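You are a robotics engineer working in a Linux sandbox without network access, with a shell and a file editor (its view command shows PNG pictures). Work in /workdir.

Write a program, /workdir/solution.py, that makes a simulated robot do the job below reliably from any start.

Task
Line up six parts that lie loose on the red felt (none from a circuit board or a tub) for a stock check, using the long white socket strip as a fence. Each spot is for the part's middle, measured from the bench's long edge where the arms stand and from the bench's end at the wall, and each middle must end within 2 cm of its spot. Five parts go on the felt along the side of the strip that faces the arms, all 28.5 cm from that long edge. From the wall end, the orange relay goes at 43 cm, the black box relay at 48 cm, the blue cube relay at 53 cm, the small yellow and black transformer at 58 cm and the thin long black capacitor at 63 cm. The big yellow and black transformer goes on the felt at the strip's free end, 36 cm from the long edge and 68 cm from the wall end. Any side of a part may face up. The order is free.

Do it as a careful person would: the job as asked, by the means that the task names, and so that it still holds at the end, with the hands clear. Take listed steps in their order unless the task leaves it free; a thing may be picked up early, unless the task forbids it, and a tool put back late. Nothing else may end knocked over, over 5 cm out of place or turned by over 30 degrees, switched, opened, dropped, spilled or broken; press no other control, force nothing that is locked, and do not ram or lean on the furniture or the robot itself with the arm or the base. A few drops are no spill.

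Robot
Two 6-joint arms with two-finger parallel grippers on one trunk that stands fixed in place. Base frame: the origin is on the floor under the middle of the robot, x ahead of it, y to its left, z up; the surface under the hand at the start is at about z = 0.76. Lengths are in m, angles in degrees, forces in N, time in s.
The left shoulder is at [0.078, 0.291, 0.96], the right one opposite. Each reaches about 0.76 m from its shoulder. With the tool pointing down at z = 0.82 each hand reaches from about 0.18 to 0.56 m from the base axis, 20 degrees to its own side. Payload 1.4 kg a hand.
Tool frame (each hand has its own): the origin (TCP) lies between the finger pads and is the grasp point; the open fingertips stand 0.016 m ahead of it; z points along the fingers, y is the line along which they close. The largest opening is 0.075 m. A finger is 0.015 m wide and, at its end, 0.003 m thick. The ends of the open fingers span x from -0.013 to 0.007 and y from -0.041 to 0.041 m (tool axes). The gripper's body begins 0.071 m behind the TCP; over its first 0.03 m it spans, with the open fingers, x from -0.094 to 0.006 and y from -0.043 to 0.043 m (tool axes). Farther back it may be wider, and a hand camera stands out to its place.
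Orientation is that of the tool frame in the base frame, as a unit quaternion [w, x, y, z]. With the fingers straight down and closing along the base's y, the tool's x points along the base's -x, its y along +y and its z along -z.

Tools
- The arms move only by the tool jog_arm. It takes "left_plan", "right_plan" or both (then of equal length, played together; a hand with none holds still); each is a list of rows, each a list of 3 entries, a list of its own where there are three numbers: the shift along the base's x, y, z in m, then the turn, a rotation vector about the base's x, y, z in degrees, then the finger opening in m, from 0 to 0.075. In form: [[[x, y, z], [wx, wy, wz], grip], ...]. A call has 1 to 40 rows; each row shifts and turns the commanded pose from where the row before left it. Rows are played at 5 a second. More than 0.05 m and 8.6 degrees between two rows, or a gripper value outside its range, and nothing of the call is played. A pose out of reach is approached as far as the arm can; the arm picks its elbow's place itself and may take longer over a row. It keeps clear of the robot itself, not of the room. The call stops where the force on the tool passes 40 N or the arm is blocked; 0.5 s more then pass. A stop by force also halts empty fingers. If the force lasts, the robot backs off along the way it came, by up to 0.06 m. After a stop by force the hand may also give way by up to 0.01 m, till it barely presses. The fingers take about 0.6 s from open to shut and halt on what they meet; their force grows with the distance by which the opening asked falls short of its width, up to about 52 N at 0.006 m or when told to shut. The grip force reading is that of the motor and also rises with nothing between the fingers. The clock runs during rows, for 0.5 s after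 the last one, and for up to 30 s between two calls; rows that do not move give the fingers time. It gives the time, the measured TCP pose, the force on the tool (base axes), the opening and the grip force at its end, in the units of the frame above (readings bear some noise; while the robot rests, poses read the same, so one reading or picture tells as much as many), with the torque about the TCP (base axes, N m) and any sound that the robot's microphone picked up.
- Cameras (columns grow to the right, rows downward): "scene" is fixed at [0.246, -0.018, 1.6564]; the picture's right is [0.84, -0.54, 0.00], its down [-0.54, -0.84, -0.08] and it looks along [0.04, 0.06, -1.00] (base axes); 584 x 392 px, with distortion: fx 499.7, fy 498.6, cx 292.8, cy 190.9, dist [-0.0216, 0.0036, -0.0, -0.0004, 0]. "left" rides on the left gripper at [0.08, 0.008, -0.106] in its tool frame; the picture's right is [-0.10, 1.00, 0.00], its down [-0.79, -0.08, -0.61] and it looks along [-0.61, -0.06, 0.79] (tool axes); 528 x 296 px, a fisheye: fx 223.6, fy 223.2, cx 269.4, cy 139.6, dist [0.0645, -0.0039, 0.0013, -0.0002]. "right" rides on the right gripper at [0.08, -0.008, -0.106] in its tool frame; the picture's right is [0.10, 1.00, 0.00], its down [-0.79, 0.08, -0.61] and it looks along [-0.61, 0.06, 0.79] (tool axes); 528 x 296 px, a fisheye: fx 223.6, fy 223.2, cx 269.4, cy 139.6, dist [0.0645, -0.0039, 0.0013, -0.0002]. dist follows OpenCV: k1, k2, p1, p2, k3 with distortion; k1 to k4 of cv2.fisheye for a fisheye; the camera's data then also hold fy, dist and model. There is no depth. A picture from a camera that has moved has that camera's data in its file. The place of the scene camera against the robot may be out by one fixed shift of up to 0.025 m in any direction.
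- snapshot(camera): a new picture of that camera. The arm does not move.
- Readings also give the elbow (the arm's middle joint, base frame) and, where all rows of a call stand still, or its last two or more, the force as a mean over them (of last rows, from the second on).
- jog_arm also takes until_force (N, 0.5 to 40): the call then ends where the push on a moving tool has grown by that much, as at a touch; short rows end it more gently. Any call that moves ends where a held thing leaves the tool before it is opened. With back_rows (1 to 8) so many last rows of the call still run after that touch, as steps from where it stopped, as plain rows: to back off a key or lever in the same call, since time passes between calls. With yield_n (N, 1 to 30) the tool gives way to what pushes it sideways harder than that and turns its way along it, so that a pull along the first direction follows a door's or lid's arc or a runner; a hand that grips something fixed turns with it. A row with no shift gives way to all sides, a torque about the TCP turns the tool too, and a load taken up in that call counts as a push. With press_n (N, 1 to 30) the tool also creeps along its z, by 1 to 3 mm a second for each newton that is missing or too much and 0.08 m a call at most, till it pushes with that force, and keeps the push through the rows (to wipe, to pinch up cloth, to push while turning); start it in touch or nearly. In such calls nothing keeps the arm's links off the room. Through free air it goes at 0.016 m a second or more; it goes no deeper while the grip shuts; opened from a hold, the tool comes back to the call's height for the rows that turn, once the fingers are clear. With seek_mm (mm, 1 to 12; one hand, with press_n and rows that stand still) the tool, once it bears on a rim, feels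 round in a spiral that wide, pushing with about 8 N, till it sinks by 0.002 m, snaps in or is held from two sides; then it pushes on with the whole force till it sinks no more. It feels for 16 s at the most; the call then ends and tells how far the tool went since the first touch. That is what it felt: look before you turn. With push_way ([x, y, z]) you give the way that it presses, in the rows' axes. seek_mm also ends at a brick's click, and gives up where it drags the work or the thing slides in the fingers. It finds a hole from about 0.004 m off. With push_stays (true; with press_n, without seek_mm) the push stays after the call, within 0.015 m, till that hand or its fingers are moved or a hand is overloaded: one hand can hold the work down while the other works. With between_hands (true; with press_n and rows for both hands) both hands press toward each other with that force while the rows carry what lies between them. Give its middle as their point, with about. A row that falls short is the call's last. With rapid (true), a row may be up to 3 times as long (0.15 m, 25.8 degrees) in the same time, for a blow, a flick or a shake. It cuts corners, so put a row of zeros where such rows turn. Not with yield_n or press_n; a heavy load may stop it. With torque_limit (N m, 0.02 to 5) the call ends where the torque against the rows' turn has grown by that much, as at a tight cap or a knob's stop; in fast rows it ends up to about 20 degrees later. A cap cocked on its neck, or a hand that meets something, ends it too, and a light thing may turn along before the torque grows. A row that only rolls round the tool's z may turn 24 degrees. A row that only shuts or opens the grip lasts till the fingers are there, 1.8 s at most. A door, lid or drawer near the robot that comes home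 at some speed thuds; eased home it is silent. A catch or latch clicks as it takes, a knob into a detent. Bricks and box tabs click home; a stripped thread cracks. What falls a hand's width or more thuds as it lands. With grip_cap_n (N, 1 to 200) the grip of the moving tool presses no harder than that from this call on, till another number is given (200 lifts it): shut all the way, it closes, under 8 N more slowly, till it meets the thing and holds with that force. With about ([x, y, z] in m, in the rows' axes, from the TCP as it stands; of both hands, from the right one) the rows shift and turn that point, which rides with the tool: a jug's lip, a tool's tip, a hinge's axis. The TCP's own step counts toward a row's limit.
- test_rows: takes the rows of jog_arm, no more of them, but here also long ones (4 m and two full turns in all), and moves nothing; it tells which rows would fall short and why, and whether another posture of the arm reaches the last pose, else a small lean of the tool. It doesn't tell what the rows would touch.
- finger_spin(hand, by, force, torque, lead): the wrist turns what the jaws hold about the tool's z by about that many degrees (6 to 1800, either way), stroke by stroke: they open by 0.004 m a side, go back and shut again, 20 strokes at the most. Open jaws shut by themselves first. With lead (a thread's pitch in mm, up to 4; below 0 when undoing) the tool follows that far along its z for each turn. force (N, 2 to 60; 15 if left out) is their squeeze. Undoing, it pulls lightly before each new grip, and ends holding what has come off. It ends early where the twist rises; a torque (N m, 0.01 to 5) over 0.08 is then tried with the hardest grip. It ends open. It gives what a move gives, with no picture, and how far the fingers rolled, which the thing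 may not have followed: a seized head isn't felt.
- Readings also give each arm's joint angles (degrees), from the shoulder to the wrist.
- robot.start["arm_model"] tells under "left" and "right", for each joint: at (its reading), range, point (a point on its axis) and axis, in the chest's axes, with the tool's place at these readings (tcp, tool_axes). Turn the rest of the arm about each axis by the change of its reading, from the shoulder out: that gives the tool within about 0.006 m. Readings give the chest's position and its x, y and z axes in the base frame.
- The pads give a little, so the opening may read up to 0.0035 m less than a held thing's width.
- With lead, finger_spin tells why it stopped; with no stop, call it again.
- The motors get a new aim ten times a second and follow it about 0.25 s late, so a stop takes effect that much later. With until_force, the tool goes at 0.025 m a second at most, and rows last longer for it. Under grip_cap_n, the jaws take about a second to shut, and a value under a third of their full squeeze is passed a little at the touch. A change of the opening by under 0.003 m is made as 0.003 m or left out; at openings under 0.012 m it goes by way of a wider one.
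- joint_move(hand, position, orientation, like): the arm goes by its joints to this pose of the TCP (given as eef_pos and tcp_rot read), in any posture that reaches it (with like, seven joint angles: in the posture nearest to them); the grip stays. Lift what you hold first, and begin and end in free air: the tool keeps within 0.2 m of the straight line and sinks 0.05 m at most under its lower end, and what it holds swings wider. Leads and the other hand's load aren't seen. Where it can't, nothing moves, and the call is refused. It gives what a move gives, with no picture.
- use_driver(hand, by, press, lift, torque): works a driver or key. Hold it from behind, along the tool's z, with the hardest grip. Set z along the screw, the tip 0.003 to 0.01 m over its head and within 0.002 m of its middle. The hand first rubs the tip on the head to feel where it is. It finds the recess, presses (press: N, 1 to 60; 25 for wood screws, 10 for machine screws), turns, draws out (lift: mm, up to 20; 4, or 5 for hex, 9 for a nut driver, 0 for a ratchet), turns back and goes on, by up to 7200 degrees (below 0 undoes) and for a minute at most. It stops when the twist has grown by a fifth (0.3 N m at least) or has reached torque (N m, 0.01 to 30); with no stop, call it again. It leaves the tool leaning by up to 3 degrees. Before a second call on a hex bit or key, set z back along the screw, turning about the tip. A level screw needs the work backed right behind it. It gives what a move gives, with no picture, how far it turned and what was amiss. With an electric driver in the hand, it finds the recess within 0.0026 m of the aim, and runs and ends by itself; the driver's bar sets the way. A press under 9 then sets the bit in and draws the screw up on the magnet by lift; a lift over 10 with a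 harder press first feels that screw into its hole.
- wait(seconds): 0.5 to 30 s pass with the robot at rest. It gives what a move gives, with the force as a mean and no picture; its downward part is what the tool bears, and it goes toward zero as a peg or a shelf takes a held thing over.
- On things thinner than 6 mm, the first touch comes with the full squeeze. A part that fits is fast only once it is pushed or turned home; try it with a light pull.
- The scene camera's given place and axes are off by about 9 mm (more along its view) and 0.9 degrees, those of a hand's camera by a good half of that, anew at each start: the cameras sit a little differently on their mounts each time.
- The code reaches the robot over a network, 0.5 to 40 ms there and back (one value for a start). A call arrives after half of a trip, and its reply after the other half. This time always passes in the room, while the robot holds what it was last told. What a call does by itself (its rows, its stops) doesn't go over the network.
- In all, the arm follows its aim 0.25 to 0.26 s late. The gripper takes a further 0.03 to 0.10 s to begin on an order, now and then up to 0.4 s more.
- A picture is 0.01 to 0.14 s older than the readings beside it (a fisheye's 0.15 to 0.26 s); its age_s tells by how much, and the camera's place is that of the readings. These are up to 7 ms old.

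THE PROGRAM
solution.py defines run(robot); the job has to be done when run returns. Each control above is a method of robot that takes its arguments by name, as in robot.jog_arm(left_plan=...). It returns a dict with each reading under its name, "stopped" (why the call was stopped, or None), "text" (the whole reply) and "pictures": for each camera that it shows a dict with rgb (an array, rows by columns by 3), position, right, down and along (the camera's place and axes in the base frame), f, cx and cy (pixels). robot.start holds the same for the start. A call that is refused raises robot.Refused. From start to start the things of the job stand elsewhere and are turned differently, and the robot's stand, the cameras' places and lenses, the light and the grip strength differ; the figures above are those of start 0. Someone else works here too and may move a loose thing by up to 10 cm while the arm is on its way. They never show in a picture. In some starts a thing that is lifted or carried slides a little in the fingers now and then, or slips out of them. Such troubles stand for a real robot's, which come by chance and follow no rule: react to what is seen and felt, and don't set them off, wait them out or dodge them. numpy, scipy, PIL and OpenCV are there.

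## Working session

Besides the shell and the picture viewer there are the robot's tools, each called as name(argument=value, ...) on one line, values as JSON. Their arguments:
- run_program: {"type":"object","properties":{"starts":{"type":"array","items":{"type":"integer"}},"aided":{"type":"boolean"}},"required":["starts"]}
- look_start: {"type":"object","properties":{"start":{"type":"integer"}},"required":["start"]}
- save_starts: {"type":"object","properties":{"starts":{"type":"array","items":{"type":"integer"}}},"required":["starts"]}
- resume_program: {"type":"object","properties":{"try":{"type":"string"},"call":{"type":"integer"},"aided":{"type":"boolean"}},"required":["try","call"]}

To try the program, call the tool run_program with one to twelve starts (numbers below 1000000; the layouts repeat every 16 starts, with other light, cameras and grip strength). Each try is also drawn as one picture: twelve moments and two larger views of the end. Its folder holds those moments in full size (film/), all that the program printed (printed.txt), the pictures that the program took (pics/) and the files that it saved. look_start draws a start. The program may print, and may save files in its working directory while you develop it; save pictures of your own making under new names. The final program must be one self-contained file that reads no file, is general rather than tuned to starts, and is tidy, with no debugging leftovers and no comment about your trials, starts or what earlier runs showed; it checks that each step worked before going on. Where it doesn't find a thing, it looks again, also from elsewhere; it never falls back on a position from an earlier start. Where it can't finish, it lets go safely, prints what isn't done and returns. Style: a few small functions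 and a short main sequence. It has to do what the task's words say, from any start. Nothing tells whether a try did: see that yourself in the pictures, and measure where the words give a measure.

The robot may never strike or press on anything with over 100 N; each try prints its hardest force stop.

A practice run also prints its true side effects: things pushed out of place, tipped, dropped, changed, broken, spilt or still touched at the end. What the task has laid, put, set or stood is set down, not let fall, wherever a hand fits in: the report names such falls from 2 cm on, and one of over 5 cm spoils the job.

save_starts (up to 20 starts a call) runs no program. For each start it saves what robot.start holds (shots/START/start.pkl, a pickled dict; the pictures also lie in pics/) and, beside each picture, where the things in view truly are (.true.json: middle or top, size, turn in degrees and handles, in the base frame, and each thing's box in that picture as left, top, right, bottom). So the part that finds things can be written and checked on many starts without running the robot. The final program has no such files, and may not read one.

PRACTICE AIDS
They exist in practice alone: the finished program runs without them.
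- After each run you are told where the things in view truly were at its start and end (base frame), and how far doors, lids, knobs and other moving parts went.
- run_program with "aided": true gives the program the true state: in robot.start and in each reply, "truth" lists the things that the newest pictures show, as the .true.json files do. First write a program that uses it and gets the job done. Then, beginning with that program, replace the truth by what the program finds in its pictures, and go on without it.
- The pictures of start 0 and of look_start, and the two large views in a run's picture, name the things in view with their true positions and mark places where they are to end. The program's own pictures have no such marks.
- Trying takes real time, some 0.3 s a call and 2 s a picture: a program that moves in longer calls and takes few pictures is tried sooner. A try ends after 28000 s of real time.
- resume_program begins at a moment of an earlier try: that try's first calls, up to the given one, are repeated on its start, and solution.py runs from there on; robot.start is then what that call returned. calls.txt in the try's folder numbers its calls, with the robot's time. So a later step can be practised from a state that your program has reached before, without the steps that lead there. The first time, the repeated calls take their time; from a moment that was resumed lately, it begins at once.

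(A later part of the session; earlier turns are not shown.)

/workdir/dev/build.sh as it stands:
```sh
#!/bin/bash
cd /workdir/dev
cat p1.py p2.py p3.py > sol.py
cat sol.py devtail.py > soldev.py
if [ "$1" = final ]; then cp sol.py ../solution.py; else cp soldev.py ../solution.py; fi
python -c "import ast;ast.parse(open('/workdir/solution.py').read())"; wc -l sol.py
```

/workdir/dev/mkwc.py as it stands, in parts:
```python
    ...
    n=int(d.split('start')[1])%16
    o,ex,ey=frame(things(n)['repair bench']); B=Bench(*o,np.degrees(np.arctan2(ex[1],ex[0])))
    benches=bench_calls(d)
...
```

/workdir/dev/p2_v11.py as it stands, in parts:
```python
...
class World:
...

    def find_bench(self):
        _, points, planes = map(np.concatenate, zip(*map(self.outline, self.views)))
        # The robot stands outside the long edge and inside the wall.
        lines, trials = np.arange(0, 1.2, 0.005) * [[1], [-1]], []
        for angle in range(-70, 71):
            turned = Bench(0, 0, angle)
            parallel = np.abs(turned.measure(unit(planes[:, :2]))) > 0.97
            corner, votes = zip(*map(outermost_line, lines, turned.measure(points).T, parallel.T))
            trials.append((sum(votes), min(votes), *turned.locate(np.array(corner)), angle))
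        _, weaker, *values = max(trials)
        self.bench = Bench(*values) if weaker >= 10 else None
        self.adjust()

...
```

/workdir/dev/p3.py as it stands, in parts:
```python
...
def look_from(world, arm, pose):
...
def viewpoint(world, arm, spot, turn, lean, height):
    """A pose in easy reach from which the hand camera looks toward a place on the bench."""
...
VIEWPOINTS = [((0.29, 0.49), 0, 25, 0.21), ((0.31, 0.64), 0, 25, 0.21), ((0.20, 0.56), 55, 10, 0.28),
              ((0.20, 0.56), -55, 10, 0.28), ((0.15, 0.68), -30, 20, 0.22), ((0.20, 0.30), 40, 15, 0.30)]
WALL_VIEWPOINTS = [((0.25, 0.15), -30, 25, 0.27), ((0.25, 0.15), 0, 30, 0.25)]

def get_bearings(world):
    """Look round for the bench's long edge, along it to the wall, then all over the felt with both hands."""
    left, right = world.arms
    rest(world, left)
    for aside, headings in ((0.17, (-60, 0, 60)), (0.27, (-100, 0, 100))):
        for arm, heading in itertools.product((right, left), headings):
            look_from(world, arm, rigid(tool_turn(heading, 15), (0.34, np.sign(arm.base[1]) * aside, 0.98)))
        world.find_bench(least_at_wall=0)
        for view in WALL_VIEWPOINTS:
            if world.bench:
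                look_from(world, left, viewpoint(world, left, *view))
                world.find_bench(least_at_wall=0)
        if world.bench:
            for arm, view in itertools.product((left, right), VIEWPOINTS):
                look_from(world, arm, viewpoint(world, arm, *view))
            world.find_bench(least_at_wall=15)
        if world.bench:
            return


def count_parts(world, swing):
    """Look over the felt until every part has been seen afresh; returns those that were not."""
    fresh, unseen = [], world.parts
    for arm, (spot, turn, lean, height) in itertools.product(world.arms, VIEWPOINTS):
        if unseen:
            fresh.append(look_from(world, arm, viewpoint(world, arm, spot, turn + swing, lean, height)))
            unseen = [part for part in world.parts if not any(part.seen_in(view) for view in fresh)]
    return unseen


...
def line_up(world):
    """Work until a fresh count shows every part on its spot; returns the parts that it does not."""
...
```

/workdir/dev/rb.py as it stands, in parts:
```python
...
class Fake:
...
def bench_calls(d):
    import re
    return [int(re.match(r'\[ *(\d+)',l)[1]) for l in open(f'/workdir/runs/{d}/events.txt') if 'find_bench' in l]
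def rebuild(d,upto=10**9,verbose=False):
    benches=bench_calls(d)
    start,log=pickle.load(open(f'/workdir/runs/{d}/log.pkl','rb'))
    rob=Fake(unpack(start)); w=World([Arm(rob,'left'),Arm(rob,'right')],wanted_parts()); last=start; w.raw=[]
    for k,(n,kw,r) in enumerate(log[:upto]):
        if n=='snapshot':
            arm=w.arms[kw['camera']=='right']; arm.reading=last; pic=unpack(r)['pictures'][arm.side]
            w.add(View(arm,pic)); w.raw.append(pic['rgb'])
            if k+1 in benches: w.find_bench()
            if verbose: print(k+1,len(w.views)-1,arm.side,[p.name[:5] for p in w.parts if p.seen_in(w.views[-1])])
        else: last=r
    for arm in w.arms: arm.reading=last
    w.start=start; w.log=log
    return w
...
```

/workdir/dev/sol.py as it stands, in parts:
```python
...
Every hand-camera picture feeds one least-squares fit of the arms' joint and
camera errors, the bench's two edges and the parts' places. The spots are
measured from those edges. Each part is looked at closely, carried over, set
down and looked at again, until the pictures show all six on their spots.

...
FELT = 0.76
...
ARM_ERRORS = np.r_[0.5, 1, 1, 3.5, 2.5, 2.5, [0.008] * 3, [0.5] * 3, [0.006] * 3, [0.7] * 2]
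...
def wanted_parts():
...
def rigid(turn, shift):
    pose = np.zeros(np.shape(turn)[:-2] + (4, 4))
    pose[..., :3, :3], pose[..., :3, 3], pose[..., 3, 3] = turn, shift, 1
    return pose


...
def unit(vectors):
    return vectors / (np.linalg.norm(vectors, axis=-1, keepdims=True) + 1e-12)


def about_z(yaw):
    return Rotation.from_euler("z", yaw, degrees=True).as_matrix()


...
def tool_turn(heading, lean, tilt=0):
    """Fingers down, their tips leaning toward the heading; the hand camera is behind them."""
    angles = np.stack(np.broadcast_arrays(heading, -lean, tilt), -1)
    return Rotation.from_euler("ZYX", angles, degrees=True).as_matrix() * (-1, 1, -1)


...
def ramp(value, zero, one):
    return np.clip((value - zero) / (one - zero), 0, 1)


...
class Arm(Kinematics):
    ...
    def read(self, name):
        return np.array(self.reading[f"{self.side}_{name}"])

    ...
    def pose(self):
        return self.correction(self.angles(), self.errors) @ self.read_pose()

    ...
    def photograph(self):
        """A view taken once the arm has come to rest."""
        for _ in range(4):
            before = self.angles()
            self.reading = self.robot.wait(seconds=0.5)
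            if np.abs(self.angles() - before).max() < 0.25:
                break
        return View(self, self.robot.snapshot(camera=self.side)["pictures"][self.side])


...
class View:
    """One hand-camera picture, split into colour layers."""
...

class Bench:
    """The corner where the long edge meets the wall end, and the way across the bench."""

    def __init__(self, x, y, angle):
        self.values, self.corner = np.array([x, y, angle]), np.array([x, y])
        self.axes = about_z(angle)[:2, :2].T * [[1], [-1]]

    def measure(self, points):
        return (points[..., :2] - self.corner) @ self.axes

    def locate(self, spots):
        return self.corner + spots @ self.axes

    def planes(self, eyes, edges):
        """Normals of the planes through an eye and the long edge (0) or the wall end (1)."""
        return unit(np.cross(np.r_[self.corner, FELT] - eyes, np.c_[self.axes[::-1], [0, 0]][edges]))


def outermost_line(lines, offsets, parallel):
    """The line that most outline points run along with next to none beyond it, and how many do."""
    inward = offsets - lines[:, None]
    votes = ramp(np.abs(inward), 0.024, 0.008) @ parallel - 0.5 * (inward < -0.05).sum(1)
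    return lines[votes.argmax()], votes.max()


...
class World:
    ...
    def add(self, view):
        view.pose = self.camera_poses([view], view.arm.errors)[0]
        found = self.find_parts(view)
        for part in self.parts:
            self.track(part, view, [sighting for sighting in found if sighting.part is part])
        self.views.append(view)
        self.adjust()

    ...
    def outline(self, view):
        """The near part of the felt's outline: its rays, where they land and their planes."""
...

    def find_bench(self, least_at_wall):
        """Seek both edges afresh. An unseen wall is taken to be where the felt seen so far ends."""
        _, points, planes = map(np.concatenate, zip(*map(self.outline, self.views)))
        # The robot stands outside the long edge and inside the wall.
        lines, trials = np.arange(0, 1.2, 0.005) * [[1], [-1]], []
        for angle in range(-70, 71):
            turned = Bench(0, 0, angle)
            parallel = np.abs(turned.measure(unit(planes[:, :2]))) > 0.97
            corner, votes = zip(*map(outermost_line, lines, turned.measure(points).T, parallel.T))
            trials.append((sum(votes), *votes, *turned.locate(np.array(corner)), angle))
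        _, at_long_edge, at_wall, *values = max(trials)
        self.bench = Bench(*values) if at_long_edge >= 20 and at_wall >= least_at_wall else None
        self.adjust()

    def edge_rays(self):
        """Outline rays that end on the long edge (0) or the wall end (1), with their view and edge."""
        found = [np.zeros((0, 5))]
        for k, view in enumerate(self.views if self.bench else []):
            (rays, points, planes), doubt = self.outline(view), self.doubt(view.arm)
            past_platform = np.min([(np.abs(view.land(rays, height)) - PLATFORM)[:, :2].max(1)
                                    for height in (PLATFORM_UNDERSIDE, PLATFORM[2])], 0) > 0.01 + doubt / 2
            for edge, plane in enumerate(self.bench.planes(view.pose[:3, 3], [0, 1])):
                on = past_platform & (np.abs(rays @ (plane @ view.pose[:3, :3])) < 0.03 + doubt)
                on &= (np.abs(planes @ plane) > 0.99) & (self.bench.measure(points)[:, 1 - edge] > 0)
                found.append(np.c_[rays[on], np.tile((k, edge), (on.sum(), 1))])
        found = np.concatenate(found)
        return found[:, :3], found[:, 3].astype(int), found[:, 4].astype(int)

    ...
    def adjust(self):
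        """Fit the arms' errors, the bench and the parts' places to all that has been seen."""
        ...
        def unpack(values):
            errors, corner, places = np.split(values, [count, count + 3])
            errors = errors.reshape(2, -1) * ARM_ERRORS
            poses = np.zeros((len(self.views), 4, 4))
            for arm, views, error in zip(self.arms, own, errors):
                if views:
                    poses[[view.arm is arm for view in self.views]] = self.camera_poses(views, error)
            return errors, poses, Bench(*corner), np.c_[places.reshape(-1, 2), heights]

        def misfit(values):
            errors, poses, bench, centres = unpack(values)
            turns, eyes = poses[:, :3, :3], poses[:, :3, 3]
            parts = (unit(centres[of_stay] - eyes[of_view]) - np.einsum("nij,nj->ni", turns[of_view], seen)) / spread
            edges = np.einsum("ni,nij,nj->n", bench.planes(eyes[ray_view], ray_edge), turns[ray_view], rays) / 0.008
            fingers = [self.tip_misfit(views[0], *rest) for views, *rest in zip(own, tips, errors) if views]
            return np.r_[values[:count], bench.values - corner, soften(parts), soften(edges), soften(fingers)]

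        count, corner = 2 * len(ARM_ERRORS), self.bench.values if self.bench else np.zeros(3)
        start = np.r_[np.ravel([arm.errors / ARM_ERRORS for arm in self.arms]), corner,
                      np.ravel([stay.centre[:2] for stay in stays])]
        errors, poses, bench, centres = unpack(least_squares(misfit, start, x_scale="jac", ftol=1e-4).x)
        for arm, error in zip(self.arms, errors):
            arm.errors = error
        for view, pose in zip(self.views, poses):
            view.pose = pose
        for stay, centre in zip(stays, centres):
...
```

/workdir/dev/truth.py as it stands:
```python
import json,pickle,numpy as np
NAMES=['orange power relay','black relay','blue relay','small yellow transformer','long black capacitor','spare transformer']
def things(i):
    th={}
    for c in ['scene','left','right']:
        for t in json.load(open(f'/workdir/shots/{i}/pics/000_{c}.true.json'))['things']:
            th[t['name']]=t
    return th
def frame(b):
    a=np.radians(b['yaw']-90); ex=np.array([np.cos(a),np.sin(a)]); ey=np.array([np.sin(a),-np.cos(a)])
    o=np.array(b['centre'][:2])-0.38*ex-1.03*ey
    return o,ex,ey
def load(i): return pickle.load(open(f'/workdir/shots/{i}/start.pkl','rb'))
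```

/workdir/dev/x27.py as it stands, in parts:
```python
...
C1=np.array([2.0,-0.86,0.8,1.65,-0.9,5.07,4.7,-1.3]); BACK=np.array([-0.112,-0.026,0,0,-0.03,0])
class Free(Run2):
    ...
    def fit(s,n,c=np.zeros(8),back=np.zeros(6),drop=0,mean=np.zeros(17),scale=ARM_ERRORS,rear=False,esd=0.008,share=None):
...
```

```bash
cd /workdir/dev; export OMP_NUM_THREADS=1; cat > x28.py <<'EOF'
from x27 import *
S3=np.r_[ARM_ERRORS[:15],1,1]
V=dict(r=dict(rear=True),rt=dict(rear=True,mean=M,scale=S2),rs=dict(rear=True,c=C1),rb=dict(rear=True,back=BACK),rbs=dict(rear=True,c=C1,back=BACK),rwide=dict(rear=True,scale=S3),
  rshare=dict(rear=True,share=0.3),re12=dict(rear=True,esd=0.012),re5=dict(rear=True,esd=0.005),rd=dict(rear=True,drop=0.0015))
R=[Free(d) for d in ALL if d!='007_start8']; L8=[int(r.d.split('start')[1])%16==8 for r in R]
for name in list(V)[int(sys.argv[1])::2]:
    for when in ('survey','full'):
        E=np.array([r.fit(r.w.survey if when=='survey' else 999,**V[name]) for r in R])
        print(f'{name:8}{when:7}','mean',E.mean(0).round(1),'sd',E[:,:2].std(0).round(1),'max',np.abs(E).max(0).round(1),'L8 v',E[L8,1].round(1),flush=True)
EOF
python x28.py 0 > a.txt & python x28.py 1 > b.txt; wait; cat a.txt b.txt
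```

```text
r       survey  mean [-0.5  1.5  3.1] sd [1.2 1.8] max [3.2 4.5 4.4] L8 v [ 3.4  2.3  3.5 -1.2]
r       full    mean [0.4 3.  2.2] sd [1.2 2.6] max [2.9 9.1 4.1] L8 v [5.5 6.1 9.1 7.6]
rs      survey  mean [-1.4 -0.3  3.1] sd [1.  2.1] max [3.4 3.9 4.4] L8 v [ 2.6  2.   3.1 -1.1]
rs      full    mean [-1.1  0.6  2.2] sd [1.2 2.1] max [3.6 4.6 4. ] L8 v [4.  2.5 4.6 2.6]
rbs     survey  mean [-1.7 -0.7  3. ] sd [0.7 1.8] max [2.9 3.7 4.4] L8 v [1.7 1.8 1.8 0. ]
rbs     full    mean [-1.5 -0.3  2.2] sd [1.3 1.9] max [4.6 4.3 4. ] L8 v [1.4 1.6 3.3 1.8]
rshare  survey  mean [-0.6  1.   3. ] sd [1.1 1.6] max [3.2 4.  4.3] L8 v [ 2.1  0.6  2.8 -2. ]
rshare  full    mean [0.3 2.7 2.2] sd [1.2 2.2] max [2.8 7.8 3.9] L8 v [3.6 4.6 7.8 6.5]
re5     survey  mean [-0.3  2.7  2.3] sd [1.1 1.7] max [2.4 5.7 3.2] L8 v [5.7 3.9 4.5 0.8]
re5     full    mean [0.7 4.1 1.6] sd [1.2 2.6] max [ 3.1 10.7  2.9] L8 v [ 6.2  8.1 10.7  8.2]
rt      survey  mean [-0.6  1.2  3. ] sd [1.2 1.6] max [3.2 4.1 4.3] L8 v [ 2.7  1.3  3.4 -1.7]
rt      full    mean [0.3 2.7 2.2] sd [1.2 2.5] max [2.8 8.4 4. ] L8 v [4.9 5.2 8.4 7. ]
rb      survey  mean [-0.8  1.1  3.1] sd [0.8 1.5] max [2.4 4.1 4.4] L8 v [2.6 2.2 2.1 0. ]
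rb      full    mean [-0.1  2.1  2.2] sd [1.3 2.4] max [2.5 7.  4. ] L8 v [2.8 5.4 7.  6.9]
rwide   survey  mean [-0.6  1.4  3.1] sd [1.2 1.8] max [3.3 4.3 4.4] L8 v [ 3.2  2.2  3.2 -1.5]
rwide   full    mean [0.3 2.9 2.2] sd [1.3 2.6] max [2.9 9.  4.1] L8 v [5.3 6.1 9.  7.5]
re12    survey  mean [-0.6  0.5  4. ] sd [1.3 2. ] max [3.6 3.9 5.8] L8 v [ 1.3  0.5  2.6 -3.1]
re12    full    mean [0.3 2.3 2.9] sd [1.2 2.7] max [2.8 7.7 5.4] L8 v [4.2 4.4 7.7 7.4]
rd      survey  mean [0.1 4.1 3.1] sd [1.2 1.9] max [2.6 6.9 4.4] L8 v [6.1 4.8 5.9 0.8]
rd      full    mean [1.1 5.7 2.2] sd [1.1 2.7] max [ 3.4 11.7  4.1] L8 v [ 8.7  8.9 11.7 10.3]
```

```bash
cd /workdir/dev; export OMP_NUM_THREADS=1; cp sol.py sol_v11.py
python - <<'EOF'
s=open('p2.py').read()
old=s[s.index('class Bench:'):s.index('def outermost_line')]
new='''class Bench:
    """The corner where the long edge meets the wall end, the way across the bench and its depth."""

    def __init__(self, x=0, y=0, angle=0, depth=0):
        self.values, self.corner, self.depth = np.array([x, y, angle, depth]), np.array([x, y]), depth
        self.axes = about_z(angle)[:2, :2].T * [[1], [-1]]

    def measure(self, points):
        return (points[..., :2] - self.corner) @ self.axes

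    def locate(self, spots):
        return self.corner + spots @ self.axes

    def planes(self, eyes, edges):
        """Normals of the planes through an eye and the long edge (0), the wall end (1) or the back edge (2)."""
        starts = np.c_[self.locate(np.array([(0, 0), (0, 0), (self.depth, 0)])), [FELT] * 3]
        return unit(np.cross(starts[edges] - eyes, np.c_[self.axes[[1, 0, 1]], [0] * 3][edges]))


'''
s=s.replace(old,new)
old=s[s.index('    def find_bench(self'):s.index('    def edge_rays(self):')]
new='''    def find_bench(self, least_at_wall):
        """Seek the edges afresh. An unseen wall is taken to be where the felt seen so far ends."""
        _, points, planes = map(np.concatenate, zip(*map(self.outline, self.views)))
        # The robot stands outside the long edge and inside the other two.
        lines, trials = np.arange(0, 1.3, 0.005) * [[1], [-1], [-1]], []
        for angle in range(-70, 71):
            turned = Bench(angle=angle)
            inward = turned.measure(points).T[[0, 1, 0]] * [[1], [1], [-1]]
            parallel = np.abs(turned.measure(unit(planes[:, :2])).T[[0, 1, 0]]) > 0.97
            (front, wall, back), votes = zip(*map(outermost_line, lines, inward, parallel))
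            trials.append((sum(votes), *votes[:2], *turned.locate(np.array([front, wall])), angle, -back - front))
        _, at_long_edge, at_wall, *values = max(trials)
        self.bench = Bench(*values) if at_long_edge >= 20 and at_wall >= least_at_wall else None
        self.adjust()

'''
s=s.replace(old,new)
s=s.replace('"""Outline rays that end on the long edge (0) or the wall end (1), with their view and edge."""','"""Outline rays that end on one of the bench\'s edges, with their view and edge."""')
s=s.replace("self.bench.planes(view.pose[:3, 3], [0, 1])","self.bench.planes(view.pose[:3, 3], [0, 1, 2])")
s=s.replace("self.bench.measure(points)[:, 1 - edge] > 0","self.bench.measure(points)[:, 1 - edge % 2] > 0")
s=s.replace("np.split(values, [count, count + 3])","np.split(values, [count, count + 4])")
s=s.replace("turns[ray_view], rays) / 0.008","turns[ray_view], rays) / 0.011")
s=s.replace("count, corner = 2 * len(ARM_ERRORS), self.bench.values if self.bench else np.zeros(3)","count, corner = 2 * len(ARM_ERRORS), (self.bench or Bench()).values")
open('p2.py','w').write(s)
s=open('p1.py').read()
s=s.replace("camera errors, the bench's two edges and the parts' places. The spots are","camera errors, the bench's edges and the parts' places. The spots are")
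open('p1.py','w').write(s)
EOF
./build.sh; cat > x29.py <<'EOF'
# replay the first views of old runs: bench after each find and uv error after the survey
from rb import *
from truth import things
import sys,time
for d in sys.argv[1:]:
    n=int(d.split('start')[1])%16; T=things(n)
    o,ex,ey=frame(T['repair bench']); B=Bench(*o,np.degrees(np.arctan2(ex[1],ex[0])))
    benches=bench_calls(d)
    start,log=pickle.load(open(f'/workdir/runs/{d}/log.pkl','rb'))
    rob=Fake(unpack(start)); w=World([Arm(rob,'left'),Arm(rob,'right')],wanted_parts()); last=start; txt=d
    for k,(nm,kw,r) in enumerate(log[:benches[-1]]):
        if nm=='snapshot':
            arm=w.arms[kw['camera']=='right']; arm.reading=last; t=time.time(); w.add(View(arm,unpack(r)['pictures'][arm.side])); t1=time.time()-t
            if k+1 in benches: t=time.time(); w.find_bench(0); t2=time.time()-t; txt+=f' [{(B.measure(w.bench.corner)*1000).round()} {w.bench.values[2]-B.values[2]:.1f} {w.bench.depth:.3f}]'
        else: last=r
    E=[w.bench.measure(p.stay.centre)-B.measure(np.array(T[nn]['centre'])) for p,nn in zip(w.parts,NAMES) if p.stay]
    print(txt,'uv',(np.median(E,0)*1000).round(1),len(E),np.bincount(w.edge_rays()[2]),'t %.1f %.1f'%(t1,t2),flush=True)
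EOF
(python x29.py 017_start56 017_start55 017_start57 009_start40 014_start2009 015_start1007 014_start1005 014_start2014 010_start42 > a.txt 2>&1 &  python x29.py 017_start2008 017_start61 017_start62 015_start2008 015_start2003 015_start1013 015_start1002 014_start2004 009_start47 > b.txt 2>&1; wait); cat a.txt b.txt
```

```text
976 sol.py
017_start56 [[-2. -5.] 0.4 0.772] [[3. 3.] -0.2 0.750] [[ 6. -0.] -0.2 0.754] [[12. -0.] -0.8 0.741] uv [-3.7 -3.3] 6 [119  63 243] t 1.2 6.2
017_start55 [[-7.  9.] 0.5 0.737] [[-2.  0.] 0.0 0.745] [[  1. -11.] -0.3 0.753] [[-2. -6.] 0.2 0.753] uv [-0.4 -0.5] 6 [125 183 136] t 0.8 5.1
017_start57 [[-6. 15.] 0.4 0.728] [[-1. 13.] 0.0 0.732] [[ 1. 12.] -0.0 0.741] [[2. 5.] -0.2 0.747] uv [-0.4 -1.3] 6 [264 144 256] t 0.8 4.3
009_start40 [[-18.   5.] 1.1 0.714] [[1. 2.] -0.3 0.731] [[11. -6.] -0.7 0.747] uv [-2.   0.5] 6 [184  41 255] t 1.0 7.0
014_start2009 [[ 5. -4.] -0.5 0.744] [[5. 6.] -0.4 0.745] uv [-0.  -3.2] 6 [264 105 237] t 0.6 5.8
015_start1007 [[ 17. -14.] -1.0 0.750] [[ -1. -10.] -0.3 0.751] uv [-0.   0.5] 6 [ 25 128 269] t 0.8 5.4
014_start1005 [[3. 3.] 0.8 0.756] [[7. 2.] -0.1 0.757] uv [-2.2  0.2] 6 [197 189 211] t 0.5 6.0
014_start2014 [[ 3. -4.] -0.6 0.750] [[ 2. -9.] -0.5 0.755] uv [1.1 2.7] 6 [ 25 134 291] t 1.0 5.1
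010_start42 [[11. 10.] -0.8 0.742] [[2. 3.] -0.1 0.747] uv [-1.4 -2.1] 6 [261 117 274] t 0.7 5.8
017_start2008 [[6. 0.] -0.7 0.732] [[10. -2.] -1.0 0.742] [[10. -6.] -0.9 0.748] [[10. -6.] -0.6 0.748] uv [-2.6  2.6] 6 [123  69 281] t 0.9 6.9
017_start61 [[12. 10.] -0.6 0.736] [[14.  2.] -0.7 0.745] [[310.  13.] -0.2 0.445] [[448.   9.] 0.3 0.308] uv [-447.3   -7. ] 6 [  0  65 272] t 0.9 1.9
017_start62 [[16. -5.] -1.2 0.742] [[15. -9.] -0.9 0.734] [[16. -6.] -0.9 0.733] [[-2. -7.] -0.3 0.755] uv [1.6 0.7] 6 [ 24 177 320] t 0.9 5.5
015_start2008 [[5. 1.] -0.8 0.728] [[12. -1.] -1.2 0.737] uv [-2.8 -3.2] 6 [129  19  94] t 1.1 2.4
015_start2003 [[10.  1.] -0.7 0.748] [[ 2. -4.] -0.2 0.751] uv [-0.6  2. ] 6 [268 143 277] t 0.9 6.2
015_start1013 [[ 4. -1.] -0.3 0.751] [[-1. -7.] 0.0 0.748] uv [-0.7  1.7] 6 [251 128 261] t 0.9 5.6
015_start1002 [[ 8. 15.] -0.6 0.737] [[0. 4.] -0.0 0.744] uv [-1.3 -4. ] 6 [268 114 296] t 0.6 5.0
014_start2004 [[ 4. 20.] -0.2 0.755] [[-3.  7.] 0.1 0.755] uv [1.5 3. ] 6 [260 112 232] t 0.6 5.7
009_start47 [[12.  7.] -0.0 0.740] [[ -0. -12.] -0.2 0.754] uv [-0.1  2.4] 6 [ 24 132 289] t 0.8 6.1
```

```bash
cd /workdir/dev; export OMP_NUM_THREADS=1; cat > x30.py <<'EOF'
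from rb import *
from truth import things
import sys
d=sys.argv[1]; upto=int(sys.argv[2]); n=int(d.split('start')[1])%16; T=things(n)
o,ex,ey=frame(T['repair bench']); B=Bench(*o,np.degrees(np.arctan2(ex[1],ex[0])))
benches=bench_calls(d)
start,log=pickle.load(open(f'/workdir/runs/{d}/log.pkl','rb'))
rob=Fake(unpack(start)); w=World([Arm(rob,'left'),Arm(rob,'right')],wanted_parts()); last=start; raw=[]
for k,(nm,kw,r) in enumerate(log[:upto]):
    if nm=='snapshot':
        arm=w.arms[kw['camera']=='right']; arm.reading=last; pic=unpack(r)['pictures'][arm.side]; w.add(View(arm,pic)); raw.append(pic['rgb'])
        if k+1 in benches and k+1<upto: w.find_bench(0)
    else: last=r
im=np.zeros((900,1300,3),'u1')
for k,v in enumerate(w.views):
    _,P,N=w.outline(v); uv=B.measure(P); par=np.abs(unit(N[:,:2])@B.axes[:,0])>0.97
    print(k,v.arm.side,'eye',B.measure(v.pose[:3,3]).round(3),'n',len(P),'on long',(par&(np.abs(uv[:,0])<0.024)).sum(),'beyond',(uv[:,0]<-0.05).sum())
    for (u,vv),p in zip(uv,par): cv2.circle(im,(int(200+vv*600),int(700-u*600)),1,(0,255,0) if p else (200,200,200),-1)
cv2.rectangle(im,(200,700),(1299,700-456),(0,0,255))
_, points, planes = map(np.concatenate, zip(*map(w.outline, w.views)))
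lines= np.arange(0, 1.3, 0.005) * [[1], [-1], [-1]]
for angle in range(int(B.values[2])-3,int(B.values[2])+4):
    turned = Bench(angle=angle)
    inward = turned.measure(points).T[[0, 1, 0]] * [[1], [1], [-1]]
    parallel = np.abs(turned.measure(unit(planes[:, :2])).T[[0, 1, 0]]) > 0.97
    print(angle,np.array(list(map(outermost_line, lines, inward, parallel))).ravel())
cv2.imwrite('t.png',im)
EOF
python x30.py 017_start61 28
```

```text
0 right eye [0.12  0.552] n 318 on long 0 beyond 0
1 right eye [0.153 0.655] n 293 on long 22 beyond 0
2 right eye [0.259 0.672] n 238 on long 18 beyond 0
3 left eye [-0.11   0.286] n 236 on long 0 beyond 0
4 left eye [-0.11   0.392] n 169 on long 0 beyond 0
5 left eye [0.002 0.424] n 91 on long 0 beyond 0
6 left eye [-0.011  0.292] n 261 on long 0 beyond 0
7 left eye [-0.007  0.348] n 247 on long 0 beyond 0
-48 [  0.13   38.791  -0.705 118.115  -0.88  103.164]
-47 [  0.44   40.962  -0.695 121.289  -0.885 114.356]
-46 [  0.14   40.     -0.69  122.     -0.89  114.788]
-45 [  0.45   40.489  -0.68  122.     -0.895 114.598]
-44 [  0.155  39.927  -0.67  120.574  -0.895 109.837]
-43 [  0.46   39.152  -0.665 112.743  -0.9    95.058]
-42 [ 0.465 38.062 -0.655 96.883 -0.9   77.627]
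```

View /workdir/dev/t.png

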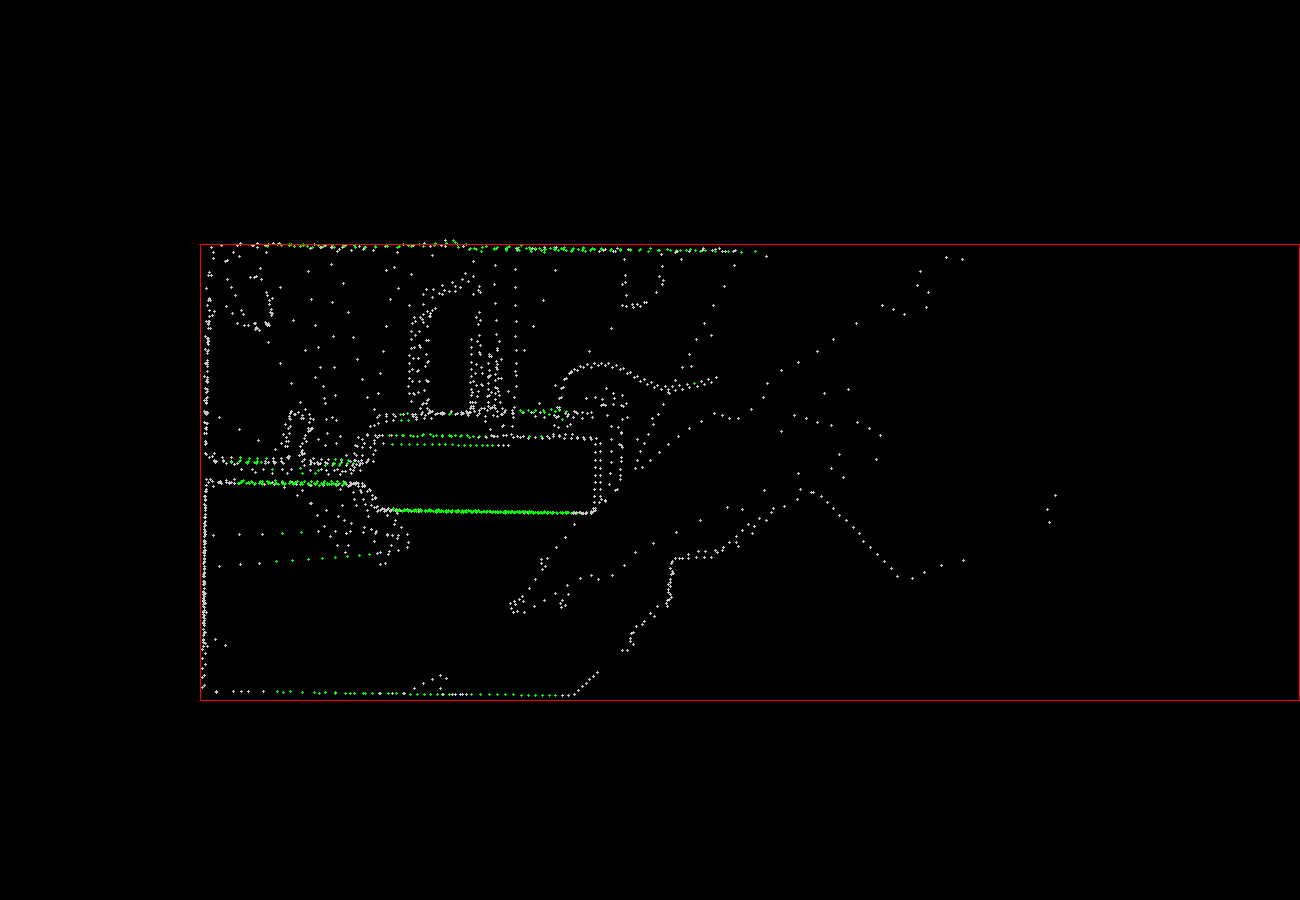

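```bash
cd /workdir/dev; export OMP_NUM_THREADS=1
python - <<'EOF'
s=open('p2.py').read()
old='''        _, points, planes = map(np.concatenate, zip(*map(self.outline, self.views)))
'''
new='''        _, points, planes = map(np.concatenate, zip(*map(self.outline, self.views)))
        # A stretch of outline counts once, however many pictures show it.
        once = np.unique(np.c_[points[:, :2] // 0.02, planes.any(1)], axis=0, return_index=True)[1]
        points, planes = points[once], planes[once]
'''
s=s.replace(old,new); s=s.replace('at_long_edge >= 20','at_long_edge >= 10'); open('p2.py','w').write(s)
EOF
./build.sh; cat > x31.py <<'EOF'
# margins of the edge votes at every find
from rb import *
from truth import things
import sys,time
def margins(w,B):
    _, points, planes = map(np.concatenate, zip(*map(w.outline, w.views)))
    once = np.unique(np.c_[points[:, :2] // 0.02, planes.any(1)], axis=0, return_index=True)[1]
    points, planes = points[once], planes[once]
    lines, trials = np.arange(0, 1.3, 0.005) * [[1], [-1], [-1]], []
    for angle in range(-70, 71):
        turned = Bench(angle=angle)
        inward = turned.measure(points).T[[0, 1, 0]] * [[1], [1], [-1]]
        parallel = np.abs(turned.measure(unit(planes[:, :2])).T[[0, 1, 0]]) > 0.97
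        V=[ramp(np.abs(o-l[:,None]),0.024,0.008)@p-0.5*(o-l[:,None]<-0.05).sum(1) for l,o,p in zip(lines,inward,parallel)]
        trials.append((sum(v.max() for v in V),angle,V))
    s,a,V=max(trials,key=lambda t:t[0]); o=max(t[0] for t in trials if abs(t[1]-a)>12)
    far=lambda v:v[np.abs(np.arange(len(v))-v.argmax())>14].max()
    return ' '.join(f'{v.max():.0f}/{far(v):.0f}' for v in V)+f' a{s:.0f}/{o:.0f}'
for d in sys.argv[1:]:
    n=int(d.split('start')[1])%16; T=things(n)
    o,ex,ey=frame(T['repair bench']); B=Bench(*o,np.degrees(np.arctan2(ex[1],ex[0])))
    benches=bench_calls(d)
    start,log=pickle.load(open(f'/workdir/runs/{d}/log.pkl','rb'))
    rob=Fake(unpack(start)); w=World([Arm(rob,'left'),Arm(rob,'right')],wanted_parts()); last=start; txt=f'{d} L{n}'
    for k,(nm,kw,r) in enumerate(log[:benches[-1]]):
        if nm=='snapshot':
            arm=w.arms[kw['camera']=='right']; arm.reading=last; w.add(View(arm,unpack(r)['pictures'][arm.side]))
            if k+1 in benches: m=margins(w,B); w.find_bench(0); txt+=f' | {m} '+(str((B.measure(w.bench.corner)*1000).round().astype(int)) if w.bench else 'NONE')
        else: last=r
    E=[w.bench.measure(p.stay.centre)-B.measure(np.array(T[nn]['centre'])) for p,nn in zip(w.parts,NAMES) if p.stay]
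    print(txt,'uv',(np.median(E,0)*1000).round(1),flush=True)
EOF
(python x31.py 017_start56 017_start55 017_start57 009_start40 014_start2009 015_start1007 014_start1005 014_start2014 010_start42 007_start7 > a.txt 2>&1 &  python x31.py 017_start2008 017_start61 017_start62 015_start2008 015_start2003 015_start1013 015_start1002 014_start2004 009_start47 008_start13 > b.txt 2>&1; wait); cat a.txt b.txt
```

```text
979 sol.py
017_start56 L8 | 50/0 7/0 19/0 a76/21 [24 -9] | 39/0 14/0 38/0 a91/17 [16  0] | 38/0 23/0 46/0 a107/22 [11 -2] | 42/0 28/0 68/0 a138/24 [12  0] uv [-3.6 -3.1]
017_start55 L7 | 58/0 27/0 14/0 a99/31 [-7  9] | 19/0 18/0 16/0 a53/18 [-2  0] | 20/0 19/0 23/0 a62/16 [  1 -11] | 36/0 35/0 44/0 a115/21 [-2 -6] uv [-0.4 -0.5]
017_start57 L9 | 62/0 9/0 18/0 a89/20 [-6 15] | 62/0 17/0 39/0 a118/19 [-1 13] | 70/0 19/0 59/0 a148/20 [ 1 12] | 87/0 33/0 55/0 a175/31 [2 5] uv [-0.4 -1.3]
009_start40 L8 | 50/0 5/0 29/0 a84/30 [10 -2] | 55/0 13/0 49/0 a117/21 [1 2] | 53/0 25/0 70/0 a148/29 [10 -6] uv [-2.   0.5]
014_start2009 L9 | 61/0 13/0 22/0 a97/30 [ 5 -4] | 78/0 34/0 69/0 a181/21 [5 6] uv [-0.  -3.2]
015_start1007 L15 | 67/0 13/0 64/0 a143/15 [ 17 -14] | 105/0 24/0 59/0 a188/24 [  1 -11] uv [-0.   0.4]
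014_start1005 L13 | 47/0 32/0 28/0 a107/35 [3 3] | 40/0 34/0 55/0 a129/29 [7 2] uv [-2.2  0.2]
014_start2014 L14 | 63/0 15/0 49/0 a127/21 [ 3 -4] | 94/0 27/0 64/0 a185/23 [ 2 -9] uv [1.1 2.7]
010_start42 L10 | 67/0 18/0 46/0 a130/22 [11 10] | 69/0 28/0 80/0 a177/22 [2 3] uv [-1.4 -2.1]
007_start7 L7 | 63/0 25/0 15/0 a103/34 [ 1 13] | 34/0 39/0 43/0 a116/24 [ 0 -5] uv [-1.2 -2.1]
017_start2008 L8 | 55/0 8/0 27/0 a90/20 [21 -3] | 43/0 14/0 45/0 a102/21 [10 -2] | 45/0 23/0 50/0 a118/21 [10 -6] | 43/0 31/0 73/0 a147/28 [10 -6] uv [-2.6  2.6]
017_start61 L13 | 46/0 33/0 19/0 a98/35 [15 10] | 31/0 29/0 42/0 a102/31 [14  2] | 32/0 28/0 49/0 a109/30 [16  4] | 38/0 37/0 64/0 a139/29 [5 5] uv [-1.5 -2.1]
017_start62 L14 | 66/0 14/0 52/0 a132/19 [16 -5] | 76/0 24/0 58/0 a158/17 [15 -9] | 62/0 26/0 69/0 a157/21 [16 -6] | 102/0 30/0 61/0 a193/24 [ 0 -7] uv [1.5 0.9]
015_start2008 L8 | 53/0 8/0 26/0 a87/19 [28 -3] | 52/0 15/0 40/0 a107/15 [11 -1] uv [-2.8 -3.4]
015_start2003 L3 | 66/0 22/0 49/0 a136/22 [10  1] | 66/0 27/0 91/0 a184/26 [ 2 -4] uv [-0.6  2. ]
015_start1013 L5 | 61/0 20/0 49/0 a129/20 [ 4 -1] | 65/0 33/0 82/0 a180/29 [-1 -7] uv [-0.7  1.7]
015_start1002 L10 | 68/0 14/0 43/0 a125/21 [ 8 15] | 70/0 36/0 56/0 a162/23 [0 4] uv [-1.3 -4. ]
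014_start2004 L4 | 75/0 16/0 31/0 a121/24 [ 4 20] | 69/0 22/0 52/0 a143/19 [-3  7] uv [1.5 3. ]
009_start47 L15 | 62/0 19/0 56/0 a137/25 [12  7] | 96/0 26/0 58/0 a180/19 [  1 -13] uv [-0.1  2.4]
008_start13 L13 | 47/0 31/0 41/0 a120/34 [ 5 18] | 37/0 34/0 60/0 a131/32 [7 2] uv [-1.6 -0.3]
```

```bash
cd /workdir/dev; export OMP_NUM_THREADS=1
python - <<'EOF'
s=open('p2.py').read()
s=s.replace('''    def find_bench(self, least_at_wall):
        """Seek the edges afresh. An unseen wall is taken to be where the felt seen so far ends."""
''','''    def find_bench(self):
        """Seek the edges afresh; True if both are sure. An unseen wall is put where the felt seen so far ends."""
''')
s=s.replace('''        self.bench = Bench(*values) if at_long_edge >= 10 and at_wall >= least_at_wall else None
        self.adjust()
''','''        if at_long_edge >= 10:
            self.bench = Bench(*values)
            self.adjust()
        return min(at_long_edge, at_wall) >= 10
''')
open('p2.py','w').write(s)
s=open('p3.py').read()
old=s[s.index('def get_bearings'):s.index('def count_parts')]
new='''def get_bearings(world):
    """Look round for the bench, toward its wall end, then all over the felt; True once its edges are sure."""
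    left, right = world.arms
    for headings in ((-60, 0, 60), (-100, 30, 100)):
        for arm, heading in itertools.product((right, left), headings):
            look_from(world, arm, rigid(tool_turn(heading, 15), (0.34, np.sign(arm.base[1]) * 0.17, 0.98)))
        world.find_bench()
        if world.bench:
            for view in WALL_VIEWPOINTS:
                look_from(world, left, viewpoint(world, left, *view))
                world.find_bench()
            for arm, view in itertools.product((left, right), VIEWPOINTS):
                look_from(world, arm, viewpoint(world, arm, *view))
            if world.find_bench():
                return True
    return False


'''
s=s.replace(old,new)
s=s.replace('''    get_bearings(world)
    undone = line_up(world) if world.bench else world.parts
''','''    undone = line_up(world) if get_bearings(world) else world.parts
''')
open('p3.py','w').write(s)
EOF
sed -i 's/find_bench(0)/find_bench()/' x2*.py x3*.py mkwc.py; ./build.sh; grep -A12 "122 t 289.5. handle" ../runs/017_start56/events.txt | cut -c1-210; echo; grep -B14 -A8 "transfer False" ../runs/017_start2008/events.txt ../runs/017_start61/events.txt -h | cut -c1-200
```

```text
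978 sol.py
[122 t 289.5] handle  <black relay left cost 2.5 pick [269, 353, 780] [50, 15, 0] place [337, 408, 781] [45, 20, 0] w 14> plan_to_spot
[122 t 289.5]   line_up_on  <black relay left cost 2.5 pick [269, 353, 780] [50, 15, 0] place [337, 408, 781] [45, 20, 0] w 14> plan_to_spot
[123 t 298.8]     * move left [250, 330, 890] [50, 15, 0] ok=True miss [-0.1  2.  -1. ] rot 0.3 F [ 1.9 -0.4  0.6] open 75.0
[125 t 299.8]     * add #26 left black0.83[270, 356]y35 blue 0.57[379, 376]y60 small0.88[409, 333]y155 capac0.86[340, 228]y135 lost:
[127 t 306.8]     * move left [245, 392, 890] [-55, 20, 0] ok=False miss [  2.9 -49.5  -1.2] rot 85.1 F [ 1.8 -0.9  1.4] open 75.0
[129 t 307.9]     * add #27 left black0.75[270, 356]y35 blue 0.65[379, 376]y60 capac0.86[340, 228]y135 lost:
[131 t 313.6]     * move left [245, 391, 890] [-55, 20, 0] ok=False miss [  2.6 -49.2  -1.1] rot 85.1 F [ 1.6 -1.4  0.8] open 75.0
[133 t 314.6]     * add #28 left black0.75[270, 356]y35 blue 0.65[379, 376]y60 capac0.86[340, 228]y135 lost:
[135 t 321.3]     * move left [245, 391, 890] [-55, 20, 0] ok=False miss [  2.4 -49.1  -1.2] rot 85.1 F [0.5 0.2 0.1] open 75.0
[137 t 322.3]     * add #29 left black0.75[270, 356]y35 blue 0.65[379, 376]y60 capac0.86[340, 228]y135 lost:
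[137 t 322.3]   -> line_up_on None
[137 t 322.3] -> handle None
[137 t 322.3] next_move 

[169 t 423.8]       * move left [202, 207, 783] [40, -30, 0] ok=True miss [-0.3 -0.   0.2] rot 0.2 F [-1.5 -1.1  1.7] open 50.9
[169 t 423.8]     -> lower True
[170 t 426.2]     * set_fingers left 0.0 -> 33.1 force 15.3 F [-0.6  0.   0.9]
[171 t 427.5]       STOPPED jog_arm stopped in row 3 (left hand): the held thing left the tool; the commanded pose is now the measured one {}
[171 t 427.5]     * move left [202, 207, 819] [40, -30, 0] ok=False miss [  2.   -0.5 -31.1] rot 0.8 F [ 0.   0.  -0.3] open 28.6
[172 t 429.5]     * move left [202, 207, 819] [40, -30, 0] ok=True miss [-1.9 -0.2 -2.1] rot 0.4 F [-0.4 -1.1 -2. ] open 28.6
[172 t 429.5]     lower left [202, 207, 783] [40, -30, 0]
[173 t 431.4]       * move left [202, 207, 798] [40, -30, 0] ok=True miss [-3.9  0.6 -0.1] rot 0.7 F [-0.4  0.8  1.9] open 28.6
[174 t 433.8]       * move left [202, 207, 783] [40, -30, 0] ok=True miss [-0.2 -0.   1.1] rot 0.7 F [-1.2  0.   1.5] open 28.6
[174 t 433.8]     -> lower True
[174 t 433.8]     let_go left False
[175 t 435.1]       * set_fingers left 40.6 -> 40.6 force 0.1 F [-1.9  0.1  1.2]
[176 t 437.6]       * move left [202, 207, 820] [40, -31, 0] ok=True miss [ 4.  -0.   0.5] rot 1.0 F [-0.2 -0.1 -2. ] open 40.6
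[176 t 437.6]     -> let_go None
[176 t 437.6]   -> transfer False
[177 t 439.9]   * move left [253, 248, 895] [40, -30, 0] ok=True miss [-1.7 -0.3 -1.5] rot 0.4 F [-3.7  0.2  1.2] open 40.6
[178 t 441.2]   * set_fingers left 75.0 -> 74.6 force 0.0 F [-3.9 -0.9 -1. ]
[180 t 442.2]   * add #31 left orang0.90[198, 205]y130NEW lost:
[180 t 442.2] -> handle None
[180 t 442.2] next_move 
[180 t 442.2] -> next_move (<orange relay left cost 9.0 pick [201, 208, 782] [40, -20, 0] place [283, 451, 782] [-75, -20, 0] w 29>, plan_to_spot)
[180 t 442.2] handle  <orange relay left cost 9.0 pick [201, 208, 782] [40, -20, 0] place [283, 451, 782] [-75, -20, 0] w 29> plan_to_spot
[180 t 442.2]   line_up_on  <orange relay left cost 9.0 pick [201, 208, 782] [40, -20, 0] place [283, 451, 782] [-75, -20, 0] w 29> plan_to_spot
--
[148 t 356.1]   -> line_up_on <black relay right cost 2.5 pick [386, -93, 780] [-50, 25, 0] place [446, -154, 780] [-30, 25, 0] w 14>
[148 t 356.1]   transfer  <black relay right cost 2.5 pick [386, -93, 780] [-50, 25, 0] place [446, -154, 780] [-30, 25, 0] w 14>
[149 t 361.0]     * move right [353, -54, 890] [-50, 25, 0] ok=True miss [-0.5  0.3 -2.4] rot 0.5 F [2.7 2.8 0.6] open 74.6
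[150 t 364.9]     * set_fingers right 30.0 -> 29.6 force 0.0 F [ 2.7  1.8 -0.1]
[151 t 367.7]     * move right [386, -93, 816] [-50, 25, 0] ok=True miss [-0.6  0.3  2. ] rot 0.4 F [-1.8  0.9  1.2] open 29.6
[151 t 367.7]     lower right [386, -93, 780] [-50, 25, 0]
[152 t 369.6]       * move right [386, -93, 795] [-50, 25, 0] ok=True miss [1.1 0.3 0.5] rot 0.5 F [-0.1  0.   1.6] open 29.6
[153 t 371.9]       * move right [386, -93, 780] [-50, 25, 0] ok=True miss [-0.1  0.9  0.2] rot 0.2 F [-0.7 -0.5  1.8] open 29.6
[153 t 371.9]     -> lower True
[154 t 374.4]     * set_fingers right 0.0 -> 0.0 force 0.2 F [-0.4 -1.7  0.5]
[154 t 374.4]     let_go right False
[155 t 376.0]       * set_fingers right 12.0 -> 12.0 force 0.0 F [-0.8 -1.9  1.4]
[156 t 378.5]       * move right [385, -92, 815] [-50, 25, 0] ok=True miss [ 0.7 -2.3 -1.1] rot 0.5 F [-0.8  0.3 -2.1] open 12.0
[156 t 378.5]     -> let_go None
[156 t 378.5]   -> transfer False
[157 t 380.6]   * move right [354, -54, 888] [-50, 25, 0] ok=True miss [-1.   1.5  0.2] rot 0.3 F [ 0.5  0.1 -1.4] open 12.0
[158 t 382.1]   * set_fingers right 75.0 -> 74.8 force 0.1 F [ 0.3 -0.9 -1.4]
[160 t 383.2]   * add #29 right orang0.63[483, -124]y55 black0.82[317, -162]y130NEW blue 0.69[414, -192]y40 capac0.87[261, -167]y45 lost:
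[160 t 383.2] -> handle None
[160 t 383.2] next_move 
[160 t 383.2] -> next_move (<capacitor right cost 3.0 pick [261, -167, 779] [45, 0, 0] place [343, -263, 779] [105, 0, 0] w 13>, plan_to_spot)
[160 t 383.2] handle  <capacitor right cost 3.0 pick [261, -167, 779] [45, 0, 0] place [343, -263, 779] [105, 0, 0] w 13> plan_to_spot
[160 t 383.2]   line_up_on  <capacitor right cost 3.0 pick [261, -167, 779] [45, 0, 0] place [343, -263, 779] [105, 0, 0] w 13> plan_to_spot
```

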